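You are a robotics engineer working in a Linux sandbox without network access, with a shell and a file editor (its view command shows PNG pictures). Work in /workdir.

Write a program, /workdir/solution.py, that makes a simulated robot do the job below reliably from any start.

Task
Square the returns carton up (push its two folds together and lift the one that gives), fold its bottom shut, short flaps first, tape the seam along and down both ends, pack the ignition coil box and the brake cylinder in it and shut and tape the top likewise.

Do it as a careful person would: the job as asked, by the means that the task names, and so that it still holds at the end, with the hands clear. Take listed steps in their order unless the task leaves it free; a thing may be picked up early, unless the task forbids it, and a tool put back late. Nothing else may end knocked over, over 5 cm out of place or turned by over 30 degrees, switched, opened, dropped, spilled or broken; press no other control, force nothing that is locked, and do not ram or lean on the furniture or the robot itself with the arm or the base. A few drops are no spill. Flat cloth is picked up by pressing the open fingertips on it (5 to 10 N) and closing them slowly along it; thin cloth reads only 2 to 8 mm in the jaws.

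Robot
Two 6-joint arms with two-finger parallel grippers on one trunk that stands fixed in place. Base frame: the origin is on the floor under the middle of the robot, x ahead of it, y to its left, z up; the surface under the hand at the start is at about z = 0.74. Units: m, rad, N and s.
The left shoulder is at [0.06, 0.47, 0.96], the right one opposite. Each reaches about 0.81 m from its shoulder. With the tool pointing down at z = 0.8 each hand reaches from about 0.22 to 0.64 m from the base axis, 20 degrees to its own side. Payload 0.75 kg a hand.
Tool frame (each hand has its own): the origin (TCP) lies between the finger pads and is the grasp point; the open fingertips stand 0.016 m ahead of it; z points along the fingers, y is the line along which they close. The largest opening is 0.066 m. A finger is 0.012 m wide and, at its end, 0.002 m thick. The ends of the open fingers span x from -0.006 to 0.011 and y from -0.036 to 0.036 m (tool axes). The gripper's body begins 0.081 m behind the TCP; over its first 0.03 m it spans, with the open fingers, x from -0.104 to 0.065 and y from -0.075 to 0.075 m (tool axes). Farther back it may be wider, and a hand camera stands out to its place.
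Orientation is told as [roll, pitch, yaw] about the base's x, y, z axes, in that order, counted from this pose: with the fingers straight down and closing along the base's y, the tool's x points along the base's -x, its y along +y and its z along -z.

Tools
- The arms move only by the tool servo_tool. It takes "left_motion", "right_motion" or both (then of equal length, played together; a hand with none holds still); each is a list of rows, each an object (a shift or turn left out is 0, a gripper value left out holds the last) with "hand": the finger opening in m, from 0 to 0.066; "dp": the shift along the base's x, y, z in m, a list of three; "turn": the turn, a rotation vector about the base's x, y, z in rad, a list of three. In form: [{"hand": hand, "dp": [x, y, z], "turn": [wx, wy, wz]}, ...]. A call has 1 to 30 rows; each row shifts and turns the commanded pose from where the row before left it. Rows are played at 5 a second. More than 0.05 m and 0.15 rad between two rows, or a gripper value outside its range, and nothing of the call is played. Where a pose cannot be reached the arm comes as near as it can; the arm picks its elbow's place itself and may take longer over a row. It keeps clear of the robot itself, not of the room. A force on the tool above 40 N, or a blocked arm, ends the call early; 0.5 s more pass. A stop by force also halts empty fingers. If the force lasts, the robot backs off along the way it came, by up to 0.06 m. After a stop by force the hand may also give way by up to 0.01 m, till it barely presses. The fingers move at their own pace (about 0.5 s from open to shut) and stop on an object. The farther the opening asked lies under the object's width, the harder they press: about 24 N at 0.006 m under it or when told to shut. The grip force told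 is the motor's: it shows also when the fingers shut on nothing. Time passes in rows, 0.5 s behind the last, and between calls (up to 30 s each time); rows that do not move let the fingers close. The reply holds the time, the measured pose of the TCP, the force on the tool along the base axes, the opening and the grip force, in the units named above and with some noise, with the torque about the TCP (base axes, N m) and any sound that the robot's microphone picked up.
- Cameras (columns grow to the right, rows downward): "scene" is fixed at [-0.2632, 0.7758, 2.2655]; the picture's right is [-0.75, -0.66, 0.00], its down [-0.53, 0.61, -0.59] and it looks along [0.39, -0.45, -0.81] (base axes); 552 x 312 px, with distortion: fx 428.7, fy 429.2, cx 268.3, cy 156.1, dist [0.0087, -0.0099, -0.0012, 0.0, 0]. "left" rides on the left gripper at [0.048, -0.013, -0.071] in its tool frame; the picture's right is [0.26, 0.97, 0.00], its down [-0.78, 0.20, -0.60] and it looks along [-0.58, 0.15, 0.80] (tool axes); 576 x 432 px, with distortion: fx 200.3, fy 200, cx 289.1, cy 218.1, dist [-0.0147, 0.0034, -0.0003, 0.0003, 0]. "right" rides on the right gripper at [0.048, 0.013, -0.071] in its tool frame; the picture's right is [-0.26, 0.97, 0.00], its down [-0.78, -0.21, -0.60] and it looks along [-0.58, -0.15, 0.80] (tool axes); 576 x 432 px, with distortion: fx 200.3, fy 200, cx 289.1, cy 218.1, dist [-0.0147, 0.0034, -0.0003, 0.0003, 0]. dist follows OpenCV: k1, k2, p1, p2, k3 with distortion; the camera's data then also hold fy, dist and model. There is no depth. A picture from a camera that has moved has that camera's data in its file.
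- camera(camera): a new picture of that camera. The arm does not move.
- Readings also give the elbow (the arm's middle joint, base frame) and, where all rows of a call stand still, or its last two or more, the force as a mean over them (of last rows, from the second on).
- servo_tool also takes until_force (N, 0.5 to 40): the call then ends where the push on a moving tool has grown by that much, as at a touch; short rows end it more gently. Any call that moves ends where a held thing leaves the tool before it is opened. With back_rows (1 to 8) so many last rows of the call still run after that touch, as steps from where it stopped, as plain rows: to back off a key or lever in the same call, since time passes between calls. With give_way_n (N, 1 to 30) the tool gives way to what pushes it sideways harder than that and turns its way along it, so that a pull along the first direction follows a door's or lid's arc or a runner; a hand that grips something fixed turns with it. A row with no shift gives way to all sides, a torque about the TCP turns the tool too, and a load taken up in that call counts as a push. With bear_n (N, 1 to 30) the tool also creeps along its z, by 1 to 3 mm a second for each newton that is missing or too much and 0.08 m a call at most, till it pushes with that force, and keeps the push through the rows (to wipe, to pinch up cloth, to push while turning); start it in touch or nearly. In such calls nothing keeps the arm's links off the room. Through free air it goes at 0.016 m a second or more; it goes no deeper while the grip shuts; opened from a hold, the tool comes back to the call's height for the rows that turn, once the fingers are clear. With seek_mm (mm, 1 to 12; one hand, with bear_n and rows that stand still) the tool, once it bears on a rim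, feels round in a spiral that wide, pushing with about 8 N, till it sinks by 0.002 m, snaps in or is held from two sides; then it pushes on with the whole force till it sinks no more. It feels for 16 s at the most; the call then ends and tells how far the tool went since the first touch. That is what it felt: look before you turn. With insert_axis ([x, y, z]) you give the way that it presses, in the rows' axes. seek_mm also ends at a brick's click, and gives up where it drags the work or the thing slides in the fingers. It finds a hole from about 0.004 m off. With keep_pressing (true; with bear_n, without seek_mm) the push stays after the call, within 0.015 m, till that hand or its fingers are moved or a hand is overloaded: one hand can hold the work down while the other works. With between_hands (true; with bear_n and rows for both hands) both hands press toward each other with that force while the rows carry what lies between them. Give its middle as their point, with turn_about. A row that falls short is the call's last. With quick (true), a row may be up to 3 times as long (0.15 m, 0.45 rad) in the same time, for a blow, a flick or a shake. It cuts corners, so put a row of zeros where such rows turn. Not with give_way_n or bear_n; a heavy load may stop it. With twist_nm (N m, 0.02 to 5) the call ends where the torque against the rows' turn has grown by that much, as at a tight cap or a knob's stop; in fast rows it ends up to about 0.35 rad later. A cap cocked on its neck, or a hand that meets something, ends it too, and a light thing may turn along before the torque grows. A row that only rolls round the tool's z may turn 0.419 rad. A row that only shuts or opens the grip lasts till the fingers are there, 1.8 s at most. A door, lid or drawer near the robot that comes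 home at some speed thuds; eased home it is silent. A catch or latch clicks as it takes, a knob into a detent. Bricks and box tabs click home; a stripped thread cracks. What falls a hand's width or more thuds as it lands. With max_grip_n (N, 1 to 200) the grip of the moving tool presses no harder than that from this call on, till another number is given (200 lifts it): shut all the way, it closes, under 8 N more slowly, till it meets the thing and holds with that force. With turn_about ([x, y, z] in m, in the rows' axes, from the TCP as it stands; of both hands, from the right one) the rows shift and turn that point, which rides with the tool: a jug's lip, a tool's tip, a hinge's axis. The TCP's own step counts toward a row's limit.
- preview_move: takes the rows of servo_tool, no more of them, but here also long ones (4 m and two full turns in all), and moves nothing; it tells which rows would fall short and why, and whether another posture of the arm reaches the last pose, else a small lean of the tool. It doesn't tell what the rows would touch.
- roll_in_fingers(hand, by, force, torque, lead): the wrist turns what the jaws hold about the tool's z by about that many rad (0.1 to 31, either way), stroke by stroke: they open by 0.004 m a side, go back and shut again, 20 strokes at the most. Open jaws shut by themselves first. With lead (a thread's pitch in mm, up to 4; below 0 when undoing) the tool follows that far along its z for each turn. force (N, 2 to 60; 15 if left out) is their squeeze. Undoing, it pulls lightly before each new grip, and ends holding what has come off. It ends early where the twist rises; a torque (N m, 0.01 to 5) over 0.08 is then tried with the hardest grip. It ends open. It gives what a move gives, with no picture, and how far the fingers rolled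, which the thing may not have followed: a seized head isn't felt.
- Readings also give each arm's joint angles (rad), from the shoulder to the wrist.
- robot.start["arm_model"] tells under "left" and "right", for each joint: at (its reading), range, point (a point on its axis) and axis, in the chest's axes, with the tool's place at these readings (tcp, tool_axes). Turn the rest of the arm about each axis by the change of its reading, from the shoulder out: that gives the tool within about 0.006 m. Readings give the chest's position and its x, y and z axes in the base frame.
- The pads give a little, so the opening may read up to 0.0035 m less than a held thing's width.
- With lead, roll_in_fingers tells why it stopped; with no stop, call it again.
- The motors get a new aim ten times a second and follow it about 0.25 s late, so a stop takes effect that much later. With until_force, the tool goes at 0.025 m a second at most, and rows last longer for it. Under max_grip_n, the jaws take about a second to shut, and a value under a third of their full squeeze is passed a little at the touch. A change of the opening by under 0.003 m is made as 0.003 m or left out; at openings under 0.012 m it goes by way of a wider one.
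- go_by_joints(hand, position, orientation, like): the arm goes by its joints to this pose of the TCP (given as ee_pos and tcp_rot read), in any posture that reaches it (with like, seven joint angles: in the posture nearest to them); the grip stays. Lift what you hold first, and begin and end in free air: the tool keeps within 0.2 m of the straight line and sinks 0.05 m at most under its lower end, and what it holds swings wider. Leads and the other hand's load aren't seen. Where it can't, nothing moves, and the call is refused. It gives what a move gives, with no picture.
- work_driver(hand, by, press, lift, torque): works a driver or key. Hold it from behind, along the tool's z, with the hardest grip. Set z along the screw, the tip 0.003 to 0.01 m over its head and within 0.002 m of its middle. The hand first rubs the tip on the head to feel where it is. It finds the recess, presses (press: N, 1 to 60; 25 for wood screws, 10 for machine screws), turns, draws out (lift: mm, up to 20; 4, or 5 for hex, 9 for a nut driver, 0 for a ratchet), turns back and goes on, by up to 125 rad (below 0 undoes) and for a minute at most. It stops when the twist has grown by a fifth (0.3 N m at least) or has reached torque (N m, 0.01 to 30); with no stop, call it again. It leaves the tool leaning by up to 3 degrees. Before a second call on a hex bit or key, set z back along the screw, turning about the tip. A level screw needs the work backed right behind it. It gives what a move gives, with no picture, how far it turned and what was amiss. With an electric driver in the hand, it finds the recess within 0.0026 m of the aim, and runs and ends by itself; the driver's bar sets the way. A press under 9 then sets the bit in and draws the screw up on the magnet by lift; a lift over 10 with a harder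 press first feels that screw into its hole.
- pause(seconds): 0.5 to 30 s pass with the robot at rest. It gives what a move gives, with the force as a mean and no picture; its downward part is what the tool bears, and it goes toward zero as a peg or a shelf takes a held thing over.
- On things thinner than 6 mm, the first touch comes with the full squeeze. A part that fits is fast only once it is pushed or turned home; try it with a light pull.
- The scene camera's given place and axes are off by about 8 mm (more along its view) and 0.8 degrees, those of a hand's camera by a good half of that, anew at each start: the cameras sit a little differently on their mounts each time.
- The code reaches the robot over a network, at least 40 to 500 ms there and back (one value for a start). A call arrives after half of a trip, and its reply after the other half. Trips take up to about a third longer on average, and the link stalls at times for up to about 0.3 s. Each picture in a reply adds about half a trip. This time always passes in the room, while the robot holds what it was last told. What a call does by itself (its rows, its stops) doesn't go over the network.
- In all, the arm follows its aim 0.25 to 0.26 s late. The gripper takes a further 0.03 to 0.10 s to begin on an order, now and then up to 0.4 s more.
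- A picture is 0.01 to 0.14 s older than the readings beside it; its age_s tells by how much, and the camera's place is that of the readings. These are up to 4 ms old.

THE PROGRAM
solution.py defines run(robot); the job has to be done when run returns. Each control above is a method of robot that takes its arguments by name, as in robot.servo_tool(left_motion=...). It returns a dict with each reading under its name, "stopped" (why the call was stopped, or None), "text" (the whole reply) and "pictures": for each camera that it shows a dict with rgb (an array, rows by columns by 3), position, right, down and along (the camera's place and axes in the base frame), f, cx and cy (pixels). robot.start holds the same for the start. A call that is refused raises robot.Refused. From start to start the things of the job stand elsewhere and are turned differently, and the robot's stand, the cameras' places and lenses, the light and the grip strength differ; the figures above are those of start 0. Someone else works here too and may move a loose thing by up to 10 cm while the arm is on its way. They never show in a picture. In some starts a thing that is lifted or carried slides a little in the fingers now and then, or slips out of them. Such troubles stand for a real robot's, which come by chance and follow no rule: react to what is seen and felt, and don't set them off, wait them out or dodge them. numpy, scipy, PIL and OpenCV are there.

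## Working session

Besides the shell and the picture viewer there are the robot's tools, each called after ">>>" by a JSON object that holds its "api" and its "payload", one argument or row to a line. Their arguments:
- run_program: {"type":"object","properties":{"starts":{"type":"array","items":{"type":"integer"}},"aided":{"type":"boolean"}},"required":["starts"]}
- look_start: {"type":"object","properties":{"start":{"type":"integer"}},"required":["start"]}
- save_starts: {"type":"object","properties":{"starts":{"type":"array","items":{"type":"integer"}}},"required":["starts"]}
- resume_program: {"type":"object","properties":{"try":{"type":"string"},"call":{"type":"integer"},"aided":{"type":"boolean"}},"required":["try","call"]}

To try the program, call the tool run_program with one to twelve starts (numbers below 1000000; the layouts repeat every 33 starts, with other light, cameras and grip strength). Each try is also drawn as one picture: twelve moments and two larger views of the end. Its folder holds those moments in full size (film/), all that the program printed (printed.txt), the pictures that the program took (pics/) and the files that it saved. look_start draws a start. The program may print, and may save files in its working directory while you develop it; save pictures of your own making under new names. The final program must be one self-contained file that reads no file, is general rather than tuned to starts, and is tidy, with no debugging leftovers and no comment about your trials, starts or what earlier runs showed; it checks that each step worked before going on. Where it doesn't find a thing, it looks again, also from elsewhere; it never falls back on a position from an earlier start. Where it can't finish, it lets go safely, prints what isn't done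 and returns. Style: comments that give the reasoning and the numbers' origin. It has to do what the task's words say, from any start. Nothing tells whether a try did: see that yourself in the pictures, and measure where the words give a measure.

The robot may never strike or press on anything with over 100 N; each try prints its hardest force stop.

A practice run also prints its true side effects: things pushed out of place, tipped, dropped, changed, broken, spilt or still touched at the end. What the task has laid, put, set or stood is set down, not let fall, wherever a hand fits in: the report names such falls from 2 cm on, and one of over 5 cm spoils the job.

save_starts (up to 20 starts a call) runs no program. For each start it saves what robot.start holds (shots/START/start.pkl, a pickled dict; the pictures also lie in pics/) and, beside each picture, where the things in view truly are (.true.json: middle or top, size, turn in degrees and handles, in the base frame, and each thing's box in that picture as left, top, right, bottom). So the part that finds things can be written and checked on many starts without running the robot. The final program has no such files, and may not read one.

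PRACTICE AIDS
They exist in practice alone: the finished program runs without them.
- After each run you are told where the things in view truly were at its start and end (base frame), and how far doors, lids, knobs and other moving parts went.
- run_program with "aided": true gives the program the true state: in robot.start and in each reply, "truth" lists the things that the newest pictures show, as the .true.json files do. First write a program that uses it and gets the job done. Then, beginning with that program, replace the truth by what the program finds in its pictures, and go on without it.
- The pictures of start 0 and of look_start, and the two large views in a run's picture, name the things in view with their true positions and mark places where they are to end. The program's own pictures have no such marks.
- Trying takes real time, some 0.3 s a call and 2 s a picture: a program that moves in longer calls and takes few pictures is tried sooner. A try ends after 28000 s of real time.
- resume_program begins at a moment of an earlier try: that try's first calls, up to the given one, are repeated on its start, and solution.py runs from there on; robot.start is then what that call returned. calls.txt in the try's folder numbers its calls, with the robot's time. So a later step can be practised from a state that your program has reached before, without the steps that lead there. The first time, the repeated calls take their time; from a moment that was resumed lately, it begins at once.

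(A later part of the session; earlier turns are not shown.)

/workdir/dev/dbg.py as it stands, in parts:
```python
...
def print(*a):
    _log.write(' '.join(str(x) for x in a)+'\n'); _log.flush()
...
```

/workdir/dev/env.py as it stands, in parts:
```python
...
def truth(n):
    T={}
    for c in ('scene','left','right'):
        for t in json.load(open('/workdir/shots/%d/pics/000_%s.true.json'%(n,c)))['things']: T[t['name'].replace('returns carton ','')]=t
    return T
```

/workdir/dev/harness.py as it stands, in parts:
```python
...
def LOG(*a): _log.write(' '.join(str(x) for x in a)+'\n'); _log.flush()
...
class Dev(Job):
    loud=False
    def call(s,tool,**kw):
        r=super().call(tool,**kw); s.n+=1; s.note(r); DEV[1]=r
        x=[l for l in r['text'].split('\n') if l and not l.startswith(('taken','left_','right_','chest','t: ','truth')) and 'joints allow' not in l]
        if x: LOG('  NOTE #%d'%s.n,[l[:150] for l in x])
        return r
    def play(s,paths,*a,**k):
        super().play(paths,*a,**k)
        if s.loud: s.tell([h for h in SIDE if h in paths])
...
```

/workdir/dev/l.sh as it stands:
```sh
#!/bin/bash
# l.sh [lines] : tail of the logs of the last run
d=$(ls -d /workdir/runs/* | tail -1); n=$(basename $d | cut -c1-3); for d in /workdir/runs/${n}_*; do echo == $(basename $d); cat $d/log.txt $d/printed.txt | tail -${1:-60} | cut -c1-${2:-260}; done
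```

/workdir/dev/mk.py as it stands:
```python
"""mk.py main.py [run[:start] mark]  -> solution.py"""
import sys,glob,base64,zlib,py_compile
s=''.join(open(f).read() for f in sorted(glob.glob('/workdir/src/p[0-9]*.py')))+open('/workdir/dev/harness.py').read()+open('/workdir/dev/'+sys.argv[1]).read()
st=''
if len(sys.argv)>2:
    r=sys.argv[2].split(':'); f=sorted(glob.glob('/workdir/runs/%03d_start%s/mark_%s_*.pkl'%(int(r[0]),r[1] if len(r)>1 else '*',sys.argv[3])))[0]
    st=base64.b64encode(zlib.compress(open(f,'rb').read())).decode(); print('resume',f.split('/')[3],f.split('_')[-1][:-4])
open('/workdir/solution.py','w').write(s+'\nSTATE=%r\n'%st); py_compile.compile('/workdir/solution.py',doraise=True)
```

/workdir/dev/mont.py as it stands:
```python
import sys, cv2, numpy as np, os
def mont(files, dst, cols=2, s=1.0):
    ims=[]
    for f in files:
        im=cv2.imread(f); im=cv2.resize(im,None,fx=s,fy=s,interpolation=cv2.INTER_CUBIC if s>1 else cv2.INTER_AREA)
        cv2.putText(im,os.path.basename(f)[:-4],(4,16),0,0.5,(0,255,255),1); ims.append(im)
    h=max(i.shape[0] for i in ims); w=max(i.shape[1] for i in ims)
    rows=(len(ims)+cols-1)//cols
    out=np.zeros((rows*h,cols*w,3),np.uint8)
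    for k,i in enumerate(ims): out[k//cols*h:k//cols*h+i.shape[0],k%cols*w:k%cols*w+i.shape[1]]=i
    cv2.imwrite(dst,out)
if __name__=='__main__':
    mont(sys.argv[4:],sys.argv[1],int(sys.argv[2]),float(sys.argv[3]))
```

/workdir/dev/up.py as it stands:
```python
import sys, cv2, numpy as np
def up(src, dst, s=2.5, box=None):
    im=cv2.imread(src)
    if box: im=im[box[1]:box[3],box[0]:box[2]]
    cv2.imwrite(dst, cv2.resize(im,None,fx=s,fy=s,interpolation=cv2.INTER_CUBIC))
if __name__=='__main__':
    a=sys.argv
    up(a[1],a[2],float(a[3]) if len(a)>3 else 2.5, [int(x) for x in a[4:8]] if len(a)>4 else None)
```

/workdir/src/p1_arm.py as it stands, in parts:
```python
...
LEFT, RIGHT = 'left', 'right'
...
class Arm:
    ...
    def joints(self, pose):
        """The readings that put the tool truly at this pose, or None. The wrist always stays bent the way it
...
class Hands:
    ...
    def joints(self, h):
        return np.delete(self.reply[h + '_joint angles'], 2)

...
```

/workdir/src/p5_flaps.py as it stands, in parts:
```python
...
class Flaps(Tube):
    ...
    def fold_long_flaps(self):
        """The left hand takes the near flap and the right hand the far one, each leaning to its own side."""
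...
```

>>> {"api": "resume_program", "payload": {
  "try": "074_start0",
  "call": 135,
  "aided": true
}}

```text
start 0: the program ran to its end; ended at 396 s after 49 calls; force stops 0; side effects: none; picture: runs/075_start0/film.png
truly, at the start (base frame, m): returns carton middle [0.352, -0.065, 0.742], turned -90.0 degrees; ignition coil box middle [0.461, 0.373, 0.767], turned -166.0 degrees; returns carton inside top [0.307, -0.065, 0.828], turned -90.0 degrees; brake cylinder middle [0.409, 0.245, 0.763], turned 80.0 degrees; returns carton left wall middle [0.352, -0.03, 0.749], turned to 2.0 degrees (shut 90.0, open 0.0); returns carton left bottom flap middle [0.262, -0.03, 0.749], turned to 0.0 degrees (shut 90.0, open 0.0); returns carton front bottom flap middle [0.258, -0.065, 0.742], turned to 0.0 degrees (shut 90.0, open 0.0); returns carton left top flap middle [0.442, -0.03, 0.749], turned to 0.0 degrees (shut 90.0, open 0.0); returns carton front top flap middle [0.446, -0.065, 0.742], turned to 0.0 degrees (shut 90.0, open 0.0); returns carton back wall middle [0.352, -0.235, 0.752], turned to 178.0 degrees (shut 90.0, open 0.0); returns carton back bottom flap middle [0.258, -0.235, 0.752], turned to 0.0 degrees (shut 90.0, open 0.0); returns carton back top flap middle [0.446, -0.235, 0.752], turned to 0.0 degrees (shut 90.0, open 0.0); carton leaflet middle [0.682, -0.15, 0.873], turned -90.0 degrees
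truly, at the end (base frame, m): returns carton middle [0.292, -0.166, 0.876], turned -100.0 degrees; ignition coil box middle [0.461, 0.373, 0.767], turned -166.0 degrees; brake cylinder middle [0.409, 0.245, 0.763], turned 80.0 degrees; returns carton front bottom flap middle [0.309, -0.169, 0.967], turned to 23.7 degrees (shut 90.0, open 0.0); returns carton right bottom flap middle [0.365, -0.26, 0.921], turned to 92.5 degrees (shut 90.0, open 0.0); returns carton left bottom flap middle [0.39, -0.105, 0.921], turned to 92.4 degrees (shut 90.0, open 0.0); returns carton back bottom flap middle [0.429, -0.194, 0.955], turned to 50.6 degrees (shut 90.0, open 0.0); returns carton right wall middle [0.357, -0.303, 0.876], turned to 88.5 degrees (shut 90.0, open 0.0); returns carton left wall middle [0.398, -0.063, 0.876], turned to 88.5 degrees (shut 90.0, open 0.0); returns carton back wall middle [0.462, -0.199, 0.876], turned to 91.5 degrees (shut 90.0, open 0.0); returns carton front top flap middle [0.291, -0.166, 0.783], turned to -1.0 degrees (shut 90.0, open 0.0); returns carton right top flap middle [0.356, -0.303, 0.787], turned to -0.0 degrees (shut 90.0, open 0.0); returns carton left top flap middle [0.398, -0.063, 0.787], turned to 0.0 degrees (shut 90.0, open 0.0); returns carton back top flap middle [0.461, -0.199, 0.783], turned to 1.9 degrees (shut 90.0, open 0.0)
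truly, parts that move: returns carton left wall turns from 90 (shut) to 0 (open) degrees: 2 at the start, 2 to 92.1 on the way, 88.5 at the end; returns carton left bottom flap turns from 90 (shut) to 0 (open) degrees: 0 at the start, 0 to 153.8 on the way, 92.4 at the end; returns carton front bottom flap turns from 90 (shut) to 0 (open) degrees: 0 at the start, 0 to 46.4 on the way, 23.7 at the end; returns carton left top flap turns from 90 (shut) to 0 (open) degrees: 0 at the start, 0 to 0 on the way, 0 at the end; returns carton front top flap turns from 90 (shut) to 0 (open) degrees: 0 at the start, -6.2 to 1 on the way, -1 at the end; returns carton back wall turns from 90 (shut) to 0 (open) degrees: 178 at the start, 87.9 to 178 on the way, 91.5 at the end; returns carton back bottom flap turns from 90 (shut) to 0 (open) degrees: 0 at the start, 0 to 88.8 on the way, 50.6 at the end; returns carton back top flap turns from 90 (shut) to 0 (open) degrees: 0 at the start, -0.3 to 12.3 on the way, 1.9 at the end
```

```bash
cd /workdir/dev; ./l.sh 60 260; ls ../runs/075_start0
```

```text
== 075_start0
#148 t301  c(321,-52,876) y-0.5 W90 b:l93,r93,f0,b0 t:l0,r0,b0
#162 t332  c(328,-182,876) y4.0 W90.4 b:l92,r93,f0,b0 t:l0,r0,b1
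(np.float64(0.8688524590163934), np.int64(159))
   model  c(331,-180,875) y4.1 W88.4 [ 0  0  1  0 -1 90  0 93] | true c(328,-182,876) y4.0 W90.4 b:l92,r93,f0,b0 t:l0,r0,f1,b1
== mark short 167 t347 cpu2
#169 t358  L(211,-165,1060) e0,1,-1 F0,4,1 w0 c(328,-182,876) y4.0 W90.4 b:l92,r93,f0,b0 t:l0,r0,f1,b1
#170 t364  R(450,-195,1061) e-2,-1,0 F-8,-3,-2 w0 c(328,-182,876) y4.0 W90.4 b:l92,r93,f0,b0 t:l0,r0,f1,b1
#171 t365  L(220,-165,1005) e0,0,2 F-1,-1,7 w0 R(443,-195,1004) e1,0,1 F2,0,2 w0 c(328,-182,876) y4.0 W90.4 b:l92,r93,f2,b0 t:l0,r0,f1,b1
#172 t367  L(250,-163,1002) e1,0,-4 F-10,15,-2 w0 R(415,-202,1006) e2,-5,0 F13,0,2 w0 c(333,-186,876) y-3.8 W92.1 b:l92,r93,f12,b13 t:l0,r0,f1,b1
#173 t368  L(268,-162,997) e-4,-1,-3 F-9,14,1 w0 R(392,-203,999) e2,-4,0 F12,2,1 w0 c(332,-186,876) y-6.4 W92.1 b:l92,r93,f25,b27 t:l0,r0,f1,b0
#174 t370  L(271,-167,985) e-21,-7,-1 F-10,12,5 w0 R(373,-203,986) e1,-3,0 F11,2,4 w0 c(334,-187,876) y-6.4 W92.1 b:l92,r93,f30,b49 t:l0,r0,f0,b2
#175 t371  L(271,-171,969) e-34,-11,3 F-6,-2,12 w0 R(361,-204,966) e3,-3,0 F11,2,3 w0 c(342,-188,876) y-6.4 W92.1 b:l92,r93,f31,b72 t:l0,r0,f-6,b8
#176 t372  L(275,-173,959) e-35,-14,16 F-9,8,19 w0 R(364,-205,955) e12,-4,12 F10,-2,23 w0 c(351,-189,876) y-6.8 W92.1 b:l92,r93,f35,b80 t:l0,r0,f-5,b10
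#177 t379  L(274,-174,954) e-37,-15,11 F-9,6,15 w0 R(358,-205,944) e6,-3,1 F7,0,10 w0 c(350,-188,876) y-6.9 W92.1 b:l92,r93,f46,b89 t:l0,r0,f-4,b10
#178 t382  L(279,-161,996) e0,0,0 F6,-16,1 w0 R(384,-198,995) e0,1,-1 F-7,-3,-2 w0 c(378,-183,876) y-9.7 W88.5 b:l92,r92,f24,b51 t:l0,r0,f-1,b2
#179 t384  L(278,-141,1094) e1,0,-2 F-6,14,-7 w0 R(387,-219,1096) e1,0,0 F0,1,-4 w0 c(378,-183,876) y-9.7 W88.5 b:l92,r92,f24,b51 t:l0,r0,f-1,b2
(np.float64(0.8344370860927153), np.int64(126))
   model  c(381,-182,874) y-9.4 W90.9 [ 0  0  0  0 51 90 53 91] | true c(378,-183,876) y-9.7 W88.5 b:l92,r92,f24,b51 t:l0,r0,f-1,b2
== mark long 184 t396 cpu3
Traceback (most recent call last):
  File "solution.py", line 1013, in run
    try: main(s)
  File "solution.py", line 1021, in main
    s.hold_flaps()
  File "solution.py", line 947, in hold_flaps
    self.travel(LEFT, pose(.09), OPEN)
  File "solution.py", line 625, in travel
    raise Trouble(f'the {h} hand cannot reach {np.round(pose[0], 2)}')
<run_path>.Trouble: the left hand cannot reach [ 0.39 -0.13  1.03]

#184 t396  L(243,-65,1133) e0,1,1 F4,-15,7 w0 R(233,-287,1134) e-1,0,1 F2,3,4 w0 c(378,-183,876) y-9.7 W88.5 b:l92,r92,f24,b51 t:l0,r0,f-1,b2
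calls.txt
film
film.png
fit166_0.jpg
fit166_1.jpg
fit183_0.jpg
fit183_1.jpg
log.txt
mark_long_184.pkl
mark_short_167.pkl
pics
printed.txt
solution.py
```

View /workdir/runs/075_start0/film.png

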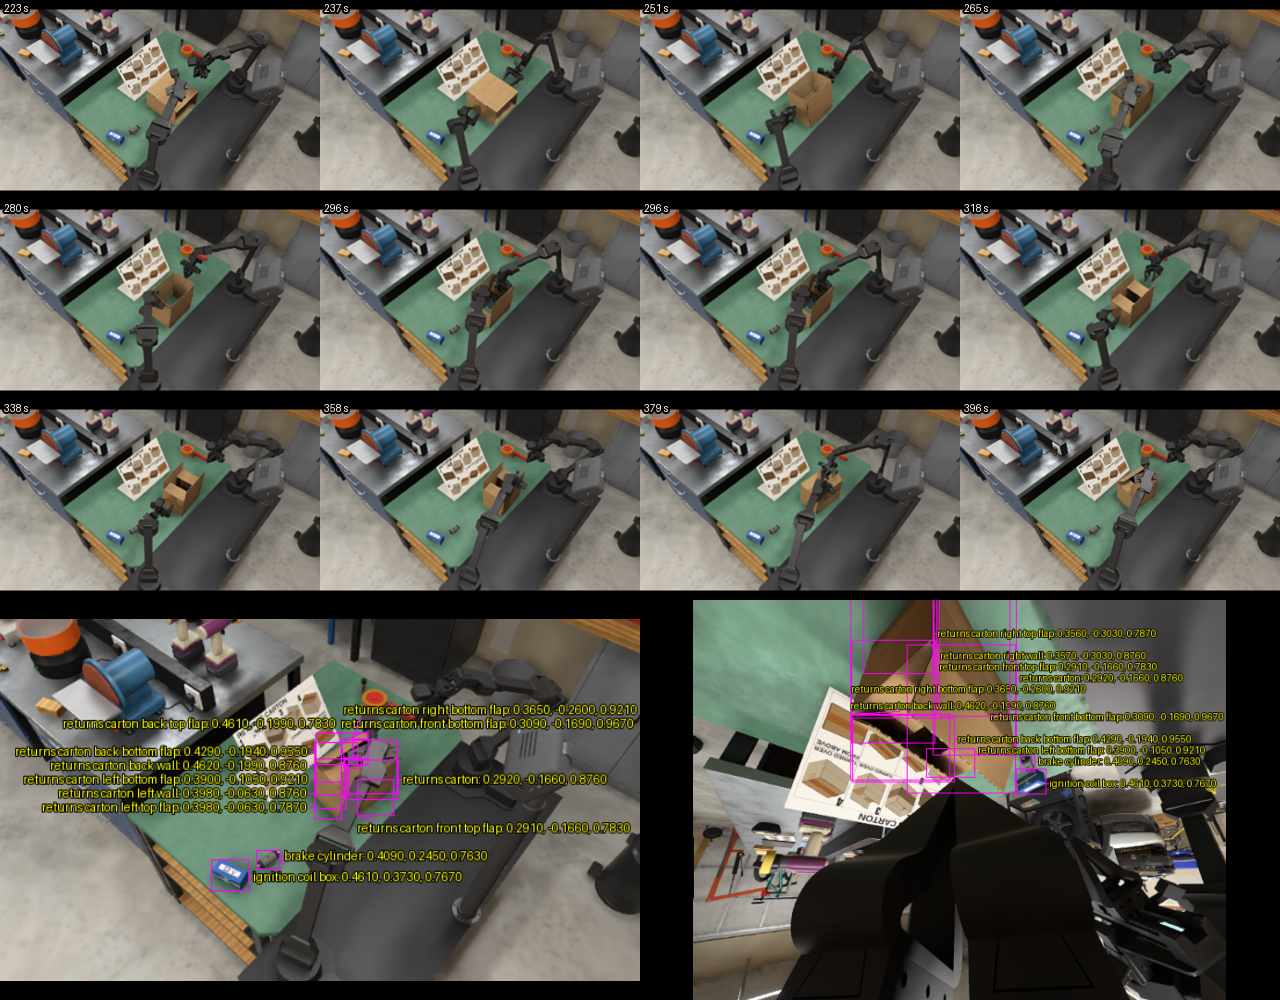

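```bash
cd /workdir/runs/075_start0; tail -20 calls.txt | cut -c1-250; ls film; cd /workdir/dev; python3 up.py ../runs/075_start0/film/$(ls ../runs/075_start0/film | sed -n 11p) ../view/a.png 4 230 90 400 230
```

```text
165 345.4 s servo_tool
166 345.5 s camera
167 346.9 s pause
168 353.5 s servo_tool
169 358.3 s servo_tool
170 363.7 s servo_tool
171 365.4 s servo_tool
172 367.0 s servo_tool
173 368.4 s servo_tool
174 369.8 s servo_tool
175 371.1 s servo_tool
176 372.5 s servo_tool
177 379.2 s servo_tool
178 381.8 s servo_tool
179 383.5 s servo_tool
180 389.1 s servo_tool
181 389.1 s camera
182 394.4 s servo_tool
183 394.5 s camera
184 395.8 s pause
00_223s.png
01_237s.png
02_251s.png
03_265s.png
04_280s.png
05_296s.png
06_296s.png
07_318s.png
08_338s.png
09_358s.png
10_379s.png
11_396s.png
```

View /workdir/view/a.png

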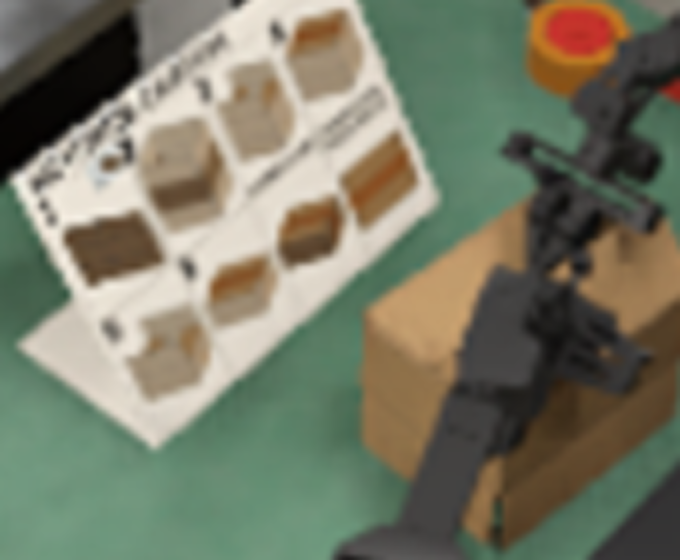

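```bash
cd /workdir/dev; sed -i "s/ and 'joints allow' not in l\]/ and (s.raw or 'joints allow' not in l)]/; s/    loud=False/    loud=False; raw=False/; s/l\[:150\] for l in x/l[:300] for l in x/" harness.py; cat > m4.py <<'E'
def main(s):
    s.loud=True; s.raw=True
    o=s.tell
    def t(h=(),tag=''):
        o(h,tag); LOG('      q',s.joints(LEFT),s.q[LEFT])
    s.tell=t
    s.fold_long_flaps()
E
python3 mk.py m4.py 75:0 short
```

```text
resume 075_start0 167
```

>>> {"api": "resume_program", "payload": {
  "try": "075_start0",
  "call": 167,
  "aided": true
}}

```text
start 0: the program ran to its end; ended at 383 s after 12 calls; force stops 0; side effects: none; picture: runs/076_start0/film.png
truly, at the start (base frame, m): returns carton middle [0.352, -0.065, 0.742], turned -90.0 degrees; ignition coil box middle [0.461, 0.373, 0.767], turned -166.0 degrees; returns carton inside top [0.307, -0.065, 0.828], turned -90.0 degrees; brake cylinder middle [0.409, 0.245, 0.763], turned 80.0 degrees; returns carton left wall middle [0.352, -0.03, 0.749], turned to 2.0 degrees (shut 90.0, open 0.0); returns carton left bottom flap middle [0.262, -0.03, 0.749], turned to 0.0 degrees (shut 90.0, open 0.0); returns carton front bottom flap middle [0.258, -0.065, 0.742], turned to 0.0 degrees (shut 90.0, open 0.0); returns carton left top flap middle [0.442, -0.03, 0.749], turned to 0.0 degrees (shut 90.0, open 0.0); returns carton front top flap middle [0.446, -0.065, 0.742], turned to 0.0 degrees (shut 90.0, open 0.0); returns carton back wall middle [0.352, -0.235, 0.752], turned to 178.0 degrees (shut 90.0, open 0.0); returns carton back bottom flap middle [0.258, -0.235, 0.752], turned to 0.0 degrees (shut 90.0, open 0.0); returns carton back top flap middle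 [0.446, -0.235, 0.752], turned to 0.0 degrees (shut 90.0, open 0.0); carton leaflet middle [0.682, -0.15, 0.873], turned -90.0 degrees
truly, at the end (base frame, m): returns carton middle [0.251, -0.176, 0.876], turned -96.0 degrees; ignition coil box middle [0.461, 0.373, 0.767], turned -166.0 degrees; returns carton inside top [0.338, -0.185, 0.921], turned -96.0 degrees; brake cylinder middle [0.409, 0.245, 0.763], turned 80.0 degrees; returns carton front bottom flap middle [0.285, -0.179, 0.953], turned to 52.5 degrees (shut 90.0, open 0.0); returns carton back bottom flap middle [0.39, -0.187, 0.953], turned to 52.6 degrees (shut 90.0, open 0.0); returns carton right bottom flap middle [0.329, -0.262, 0.921], turned to 92.5 degrees (shut 90.0, open 0.0); returns carton left bottom flap middle [0.346, -0.105, 0.921], turned to 92.4 degrees (shut 90.0, open 0.0); returns carton back wall middle [0.424, -0.191, 0.876], turned to 89.2 degrees (shut 90.0, open 0.0); returns carton right wall middle [0.326, -0.305, 0.876], turned to 90.8 degrees (shut 90.0, open 0.0); returns carton left wall middle [0.35, -0.062, 0.876], turned to 90.8 degrees (shut 90.0, open 0.0); returns carton front top flap middle [0.251, -0.176, 0.783], turned to -0.3 degrees (shut 90.0, open 0.0); returns carton back top flap middle [0.423, -0.191, 0.783], turned to 1.9 degrees (shut 90.0, open 0.0); returns carton left top flap middle [0.35, -0.062, 0.787], turned to 0.0 degrees (shut 90.0, open 0.0); returns carton right top flap middle [0.325, -0.305, 0.787], turned to -0.0 degrees (shut 90.0, open 0.0); carton leaflet middle [0.682, -0.15, 0.873], turned -90.0 degrees
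truly, parts that move: returns carton left wall turns from 90 (shut) to 0 (open) degrees: 2 at the start, 2 to 92.1 on the way, 90.8 at the end; returns carton left bottom flap turns from 90 (shut) to 0 (open) degrees: 0 at the start, 0 to 153.8 on the way, 92.4 at the end; returns carton front bottom flap turns from 90 (shut) to 0 (open) degrees: 0 at the start, 0 to 90.3 on the way, 52.5 at the end; returns carton left top flap turns from 90 (shut) to 0 (open) degrees: 0 at the start, 0 to 0 on the way, 0 at the end; returns carton front top flap turns from 90 (shut) to 0 (open) degrees: 0 at the start, -2.2 to 2.1 on the way, -0.3 at the end; returns carton back wall turns from 90 (shut) to 0 (open) degrees: 178 at the start, 87.9 to 178 on the way, 89.2 at the end; returns carton back bottom flap turns from 90 (shut) to 0 (open) degrees: 0 at the start, 0 to 90.3 on the way, 52.6 at the end; returns carton back top flap turns from 90 (shut) to 0 (open) degrees: 0 at the start, -0.3 to 4.7 on the way, 1.9 at the end
```

```bash
cd /workdir/dev; ./l.sh 60 330
```

```text
== 076_start0
  NOTE #168 ["left joints allow a turn about the tool's z of: [3.84, -2.094]"]
  NOTE #169 ["left joints allow a turn about the tool's z of: [5.934, 0.0]"]
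#169 t358  L(211,-165,1061) e0,1,-1 F-2,9,-3 w0 c(328,-182,876) y4.0 W90.4 b:l92,r93,f0,b0 t:l0,r0,f1,b1
      q [1.319 0.649 0.777 0.119 0.997 2.932] [1.3194 0.6509 0.7729 0.1191 0.9968 2.9348]
  NOTE #170 ["right joints allow a turn about the tool's z of: [1.222, -4.712]"]
#170 t364  R(450,-195,1062) e-1,-1,1 F-7,-3,-4 w0 c(328,-182,876) y4.0 W90.4 b:l92,r93,f0,b0 t:l0,r0,f1,b1
      q [1.319 0.649 0.777 0.119 0.997 2.934] [1.3194 0.6509 0.7729 0.1191 0.9968 2.9348]
  NOTE #171 ["left joints allow a turn about the tool's z of: [5.934, -0.175]", "right joints allow a turn about the tool's z of: [1.396, -4.538]"]
#171 t365  L(220,-165,1004) e0,1,2 F0,-1,4 w0 R(443,-195,1003) e1,0,1 F2,0,3 w0 c(328,-182,876) y4.0 W90.4 b:l92,r93,f1,b0 t:l0,r0,f1,b1
      q [1.302 0.641 0.984 0.159 0.798 2.873] [1.3013 0.6466 0.978  0.1617 0.8022 2.8674]
  NOTE #172 ["left joints allow a turn about the tool's z of: [5.76, -0.175]", "right joints allow a turn about the tool's z of: [1.396, -4.538]"]
#172 t367  L(250,-163,1002) e0,1,-4 F-8,16,-2 w0 R(414,-202,1007) e1,-5,1 F12,0,2 w0 c(333,-186,876) y-3.8 W92.1 b:l92,r93,f12,b14 t:l0,r0,f1,b1
      q [1.248 0.684 0.909 0.195 0.853 2.817] [1.2477 0.6795 0.9081 0.2003 0.8498 2.8073]
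  NOTE #173 ["left joints allow a turn about the tool's z of: [5.76, -0.175]", "right joints allow a turn about the tool's z of: [1.396, -4.538]"]
#173 t368  L(268,-163,997) e-5,-1,-2 F-9,13,0 w0 R(392,-203,999) e2,-5,0 F12,2,3 w0 c(332,-186,876) y-5.9 W92.1 b:l92,r93,f24,b28 t:l0,r0,f1,b1
      q [1.216 0.716 0.867 0.222 0.871 2.77 ] [1.207  0.713  0.8697 0.2323 0.8648 2.757 ]
  NOTE #174 ["left joints allow a turn about the tool's z of: [5.76, -0.349]", "right joints allow a turn about the tool's z of: [1.396, -4.538]"]
#174 t370  L(272,-167,986) e-20,-7,0 F-9,12,5 w0 R(373,-202,985) e1,-2,0 F12,2,4 w0 c(332,-186,876) y-5.9 W92.1 b:l92,r93,f32,b49 t:l0,r0,f0,b2
      q [1.203 0.747 0.853 0.272 0.86  2.71 ] [1.1735 0.7467 0.8546 0.2634 0.8563 2.7079]
  NOTE #175 ["left joints allow a turn about the tool's z of: [5.585, -0.349]", "right joints allow a turn about the tool's z of: [1.571, -4.538]"]
#175 t371  L(279,-168,967) e-26,-9,1 F-8,6,8 w0 R(360,-202,966) e2,-1,0 F10,3,4 w0 c(336,-186,876) y-5.9 W92.1 b:l92,r93,f54,b70 t:l0,r0,f-2,b4
      q [1.189 0.773 0.869 0.302 0.824 2.662] [1.1507 0.7762 0.866  0.2926 0.8244 2.6621]
  NOTE #176 ["left joints allow a turn about the tool's z of: [5.585, -0.349]", "right joints allow a turn about the tool's z of: [1.571, -4.363]"]
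#176 t372  L(287,-168,946) e-24,-9,3 F-2,-1,14 w0 R(354,-202,943) e2,-1,0 F5,0,9 w0 c(336,-186,876) y-5.9 W92.1 b:l92,r93,f90,b90 t:l0,r0,f-2,b4
      q [1.178 0.799 0.892 0.321 0.782 2.632] [1.1409 0.7985 0.9015 0.3193 0.7732 2.6222]
  NOTE #177 ["left joints allow a turn about the tool's z of: [5.585, -0.349]", "right joints allow a turn about the tool's z of: [1.571, -4.363]"]
#177 t379  L(287,-169,946) e-24,-10,3 F-3,-1,14 w0 R(354,-203,943) e2,-1,0 F4,-1,10 w0 c(336,-186,876) y-5.9 W92.1 b:l92,r93,f90,b90 t:l0,r0,f-2,b4
      q [1.178 0.799 0.892 0.323 0.78  2.632] [1.1409 0.7985 0.9015 0.3193 0.7732 2.6222]
  NOTE #178 ["left joints allow a turn about the tool's z of: [5.76, -0.175]", "right joints allow a turn about the tool's z of: [1.396, -4.538]"]
#178 t382  L(278,-160,993) e-1,1,-3 F5,-13,0 w0 R(384,-198,994) e0,1,-2 F-7,-3,-1 w0 c(338,-184,876) y-5.6 W90.8 b:l92,r92,f52,b53 t:l0,r0,f0,b2
      q [1.197 0.723 0.869 0.241 0.864 2.737] [1.1961 0.7233 0.8625 0.2418 0.8648 2.7421]
  NOTE #179 ["left joints allow a turn about the tool's z of: [5.76, -0.175]", "right joints allow a turn about the tool's z of: [1.222, -4.712]"]
#179 t383  L(278,-141,1095) e1,0,-1 F-6,15,-6 w0 R(386,-218,1095) e1,1,-1 F1,0,-6 w0 c(338,-184,876) y-5.6 W90.8 b:l92,r92,f52,b53 t:l0,r0,f0,b2
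      q [1.183 0.702 0.564 0.201 1.18  2.822] [1.1843 0.6942 0.5769 0.2011 1.1723 2.8224]
```

```bash
cd /workdir/dev; cat lib.py | cut -c1-260; echo ------; cat t31.py t32.py | cut -c1-260
```

```text
d=np.radians
B={}
def box(b):
    B['c']=np.array(b.T['inside']['top'])+V(0,0,.003); B['R']=Rz(d(b.T['inside']['yaw']+90))
def W(tip,R): R=B['R']@R; return B['c']+B['R']@tip-R[:,2]*TIP,R
def fork(a,dl=65,r=.05,ins=.035,back=0,dz=0):
    u=V(-np.sin(d(a)),0,np.cos(d(a))); z=-(u*np.cos(d(dl))+V(0,-1,0)*np.sin(d(dl)))
    return W(V(.087,-.119+ins,.004+dz)+u*r-z*back,frame(z,x=u))
def poke(h,s,a,r,y=0,e=55,off=.004,lead=0):
    a=d(a)
    return W(V(s*(.087-r*np.sin(a)+off*np.cos(a)-lead),y,.004+r*np.cos(a)+off*np.sin(a)),frame(V(0,-SIDE[h]*np.cos(d(e)),-np.sin(d(e))),x=Z))
def gun(b,tag=''):
    if 'red tape gun' not in b.seen: print('   gun unseen'); return
    g=b.T['red tape gun']; p,R=b.pose(RT); c=np.array(g['centre']); h=np.array(g['handles'][0])
    e=R.T@unit(c-h)
    print('   gun',tag,'H',np.round(R.T@(h-p),3),'alpha %.1f'%np.degrees(math.atan2(e[0],e[2])),'inpl %.1f'%np.degrees(abs(np.arcsin(e[1]))-.1808),g['foot_top_z'],b.r['right_torque'],np.round(b.joints(RT),1))
def gpose(c,m,th,lat=0):
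    th=d(th); gx=-(np.cos(th)*m+np.sin(th)*Z); gy=-np.sin(th)*m+np.cos(th)*Z
    R=rv(m*lat)@frame(gx,y=-gy)
    return c-R@V(.004,.035,.234),R
def goj(b,h,pose,sign=1):
    q=[q for q in ik(h,*pose) if q[4]*sign>0][0]
    b.call('go_by_joints',hand=h,position=pose[0].tolist(),orientation=rpy_of(pose[1]).tolist(),like=np.insert(q,2,0).tolist()); b.resync(h); b.report([h])
def forkL(a,dl=65,r=.05,ins=.035,back=0,dz=0):
    u=V(np.sin(d(a)),0,np.cos(d(a))); z=-(u*np.cos(d(dl))+V(0,1,0)*np.sin(d(dl)))
    return W(V(-.087,.119-ins,.004+dz)+u*r-z*back,frame(z,x=u))
def getgun(b):
    H=V(.472,-.642,.769); R=R_of([0,0,np.pi]); b.quiet=True
    b.swing({RT:(V(.42,-.45,1.02),R0)})
    b.swing({RT:(H+V(0,0,.14),R)},grip={RT:.05},free=True); b.cam(RT)
    b.to({RT:(H+V(0,0,.03),R)},free=True); b.by({RT:(0,0,-.06)},step=.004,until_force=7); z=b.pose(RT)[0][2]
    b.to({RT:(V(H[0],H[1],z+.012),R)},step=.01); b.grip({RT:0},5)
    b.by({RT:(.02,0,.30)},step=.012)
    b.to({RT:(b.aim[RT][0]+V(-.03,0,0),Ry(-d(22))@R)}); b.quiet=False
    b.swing({RT:(V(.40,-.45,1.08),R0)}); gun(b)
def roller(b,pr=True):
    if 'red tape gun' not in b.seen: print('   gun unseen'); return
    g=b.T['red tape gun']; p,R=b.pose(RT); c=np.array(g['centre']); h=np.array(g['handles'][0])
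    e=unit(c-h); n=unit(np.cross(e,R[:,1])); gx=rv(-n*.1808)@e; gy=np.cross(n,gx)
    r=h+.234*gx-.033*gy; c0=np.array(b.T['inside']['top'])+V(0,0,.003); Rb=Rz(d(b.T['inside']['yaw']+90))
    o=Rb.T@(r-c0); a=-Rb.T@gx
    if pr: print('     roller',np.round(o*1000),'th %.0f lat %.0f'%(np.degrees(math.atan2(a[2],-a[1])),np.degrees(a[0])),'blade',np.round(1000*Rb.T@(h+.223*gx-.01*gy-c0))[1:])
    return o
def rot_about_roller(b,dth,shift=V(0,0,0),n=3):
    p,R=b.aim[RT]; r=p+R@V(.004,.035,.234); ax=B['R']@V(1,0,0); o=[]
    for k in range(1,n+1):
        Q=rv(ax*d(dth)*k/n); o.append((r+shift*k/n+Q@(p-r),Q@R))
    return o
def gpose2(c,m,th,al):
    th=d(th); gx=-(np.cos(th)*m+np.sin(th)*Z); gy=-np.sin(th)*m+np.cos(th)*Z
    R=frame(gx,y=gy)
    return c-R@V(0,-.033,.234),R@Ry(-d(al))
def getgun0(b,H=V(.472,-.642,.769),yaw=0,tilt=42):
    R=R_of([0,0,yaw]); b.quiet=True
    b.swing({RT:(V(.42,-.45,1.02),R0)})
    b.swing({RT:(H+V(0,0,.14),R)},grip={RT:.05},free=True); b.cam(RT)
    b.to({RT:(H+V(0,0,.03),R)},free=True); b.to({RT:(V(H[0],H[1],.748),R)},step=.006); z=b.pose(RT)[0][2]; print('touch',z)
    b.to({RT:(V(H[0],H[1],z+.012),R)},step=.01); b.grip({RT:0},5)
    b.by({RT:(.02,0,.30)},step=.012); b.quiet=False; gun(b,'hang')
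    b.to({RT:(V(.42,-.55,1.08),Ry(-d(tilt))@R0)}); gun(b,'tilt')
def alpha(b):
    g=b.T['red tape gun']; p,R=b.pose(RT); e=R.T@unit(np.array(g['centre'])-g['handles'][0]); return np.degrees(math.atan2(e[0],e[2]))
------
def run(robot):
    b=Dbg(robot); b.cam('scene'); box(b)
    b.by({L:(0,0,-.008)},step=.004)
    for i in range(3): b.by({L:(-.026,-.04,0)},step=.006)
    getgun0(b); b.cam(RT); b.cam('scene'); box(b); al=alpha(b)
    m=B['R']@V(0,-1,0); off=V(0,0,0)
    def G(y,z,th): return gpose2(B['c']+B['R']@(V(0,y,z)+off),m,th,al)
    b.swing({RT:G(-.10,.08,72)},free=True); b.cam(RT)
    b.to({RT:G(-.075,.05,72)},step=.01,free=True)
    o=roller(b); off=V(0,-.075,.05)-o
    b.to({RT:G(-.075,.04,72)},step=.01); roller(b)
    for y,z in [(-.075,.008),(-.12,.008),(-.14,.005),(-.14,-.02),(-.16,.05)]:
        b.to({RT:G(y,z,72)},step=.004); roller(b)
    b.cam('scene')
    b.by({RT:(0,-.08,0)})
    b.by({L:(0,0,.06)},step=.01,free=True); box(b)
    az,el=45,42
    R=frame(-V(-np.sin(d(az))*np.cos(d(el)),np.cos(d(az))*np.cos(d(el)),np.sin(d(el))),x=-Z)
    b.swing({L:W(V(-.06,.09,.07),R)},grip={L:0},free=True)
    b.to({L:W(V(-.06,.09,.02),R)},free=True); b.to({L:W(V(-.06,.09,-.004),R)},step=.004); b.cam(L)
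    for i in range(4): b.by({L:(.002,-.037,0)},step=.006)
    b.cam('scene')
def run(robot):
    b=Dbg(robot); b.cam('scene'); box(b)
    b.by({L:(0,0,.07)},step=.01,free=True); b.by({L:(0,.1,0)},free=True); b.cam('scene'); box(b)
    R=frame(V(0,-np.cos(d(35)),-np.sin(d(35))),x=-Z)
    b.swing({L:W(V(0,.19,.04),R)},free=True); b.to({L:W(V(0,.15,-.05),R)},free=True)
    b.to({L:W(V(0,.124,-.05),R)},step=.006)
    B['c']=V(.305,-.235,B['c'][2]); B['R']=Rz(d(3))
    b.to({L:W(V(0,.124,-.05),R)},step=.008); b.by({L:(0,.04,0)}); b.by({L:(0,.03,.12)}); b.cam('scene'); box(b)
    az,el=50,48
    R=frame(-V(-np.sin(d(az))*np.cos(d(el)),np.cos(d(az))*np.cos(d(el)),np.sin(d(el))),x=-Z)
    b.swing({L:W(V(-.062,.095,.07),R)},grip={L:0},free=True)
    b.to({L:W(V(-.062,.095,.02),R)},free=True); b.to({L:W(V(-.062,.095,-.010),R)},step=.004)
    b.cam(RT); al=alpha(b); print(al)
    m=B['R']@V(0,-1,0); off=V(0,0,0)
    def G(y,z,th): return gpose2(B['c']+B['R']@(V(0,y,z)+off),m,th,al)
    b.to({RT:G(.155,.07,72)},free=True); roller(b)
    b.to({RT:G(.155,-.04,93)},step=.01,free=True)
    o=roller(b); off=V(0,.155,-.04)-o; b.cam(L); b.cam('scene')
    for y,z,th in [(.115,-.043,93),(.115,-.025,93),(.115,-.008,90),(.14,-.005,88),(.14,.028,72),(.112,.028,70),(.112,.008,70),(.06,.008,60),(0,.008,50),(-.06,.008,40),(-.12,.008,35),(-.145,.008,35),(-.145,-.012,35),(-.115,-.015,35),(-.115,-.03,35),(-.115,-.045
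        b.to({RT:G(y,z,th)},step=.004); roller(b)
    b.to({RT:G(-.19,-.03,62)},step=.01); b.to({RT:G(-.25,.05,62)},step=.02)
    b.by({L:(-.02,.02,.08)},step=.01); b.by({L:(0,.15,0)})
    b.cam('scene'); b.cam(L)
```

```bash
cd /workdir/dev; cat > a.py <<'E'
from env import *
import os
for n in range(33):
    T=truth(n); g=[k for k in T if 'gun' in k]
    print(n,[(T[k]['centre'],T[k]['yaw'],T[k].get('handles')) for k in g]) if n<4 else 0
fs=sorted(glob.glob('/workdir/runs/05[6-8]_start0/pics/*.png')); print(len(fs),[f[-32:] for f in fs][:40])
E
python3 a.py
```

```text
0 []
1 []
2 []
3 []
25 ['ns/056_start0/pics/187_right.png', 'ns/056_start0/pics/188_scene.png', 'ns/056_start0/pics/196_right.png', 'ns/056_start0/pics/204_right.png', 'ns/056_start0/pics/205_scene.png', 'ns/056_start0/pics/207_right.png', 'ns/056_start0/pics/210_right.png', 'ns/056_start0/pics/217_scene.png', 'ns/057_start0/pics/188_right.png', 'ns/057_start0/pics/189_scene.png', 'ns/057_start0/pics/197_right.png', 'ns/057_start0/pics/205_right.png', 'ns/057_start0/pics/206_scene.png', 'ns/057_start0/pics/208_right.png', 'ns/057_start0/pics/217_scene.png', 'uns/057_start0/pics/223_left.png', 'ns/057_start0/pics/229_scene.png', 'ns/058_start0/pics/220_scene.png', 'ns/058_start0/pics/223_scene.png', 'ns/058_start0/pics/230_scene.png', 'ns/058_start0/pics/234_right.png', 'uns/058_start0/pics/237_left.png', 'ns/058_start0/pics/238_scene.png', 'ns/058_start0/pics/264_scene.png', 'uns/058_start0/pics/265_left.png']
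```

```bash
cd /workdir/dev; python3 mont.py ../view/a.png 2 1.2 ../runs/056_start0/pics/187_right.png ../runs/056_start0/pics/196_right.png ../runs/058_start0/pics/237_left.png ../runs/057_start0/pics/208_right.png; grep -l "tape gun" ../shots/*/pics/*.true.json | wc -l; grep -l "tape gun" ../runs/*/pics/*.json | head -3; ls ../runs/056_start0/pics | head
```

```text
0
187_right.json
187_right.png
188_scene.json
188_scene.png
196_right.json
196_right.png
204_right.json
204_right.png
205_scene.json
205_scene.png
```

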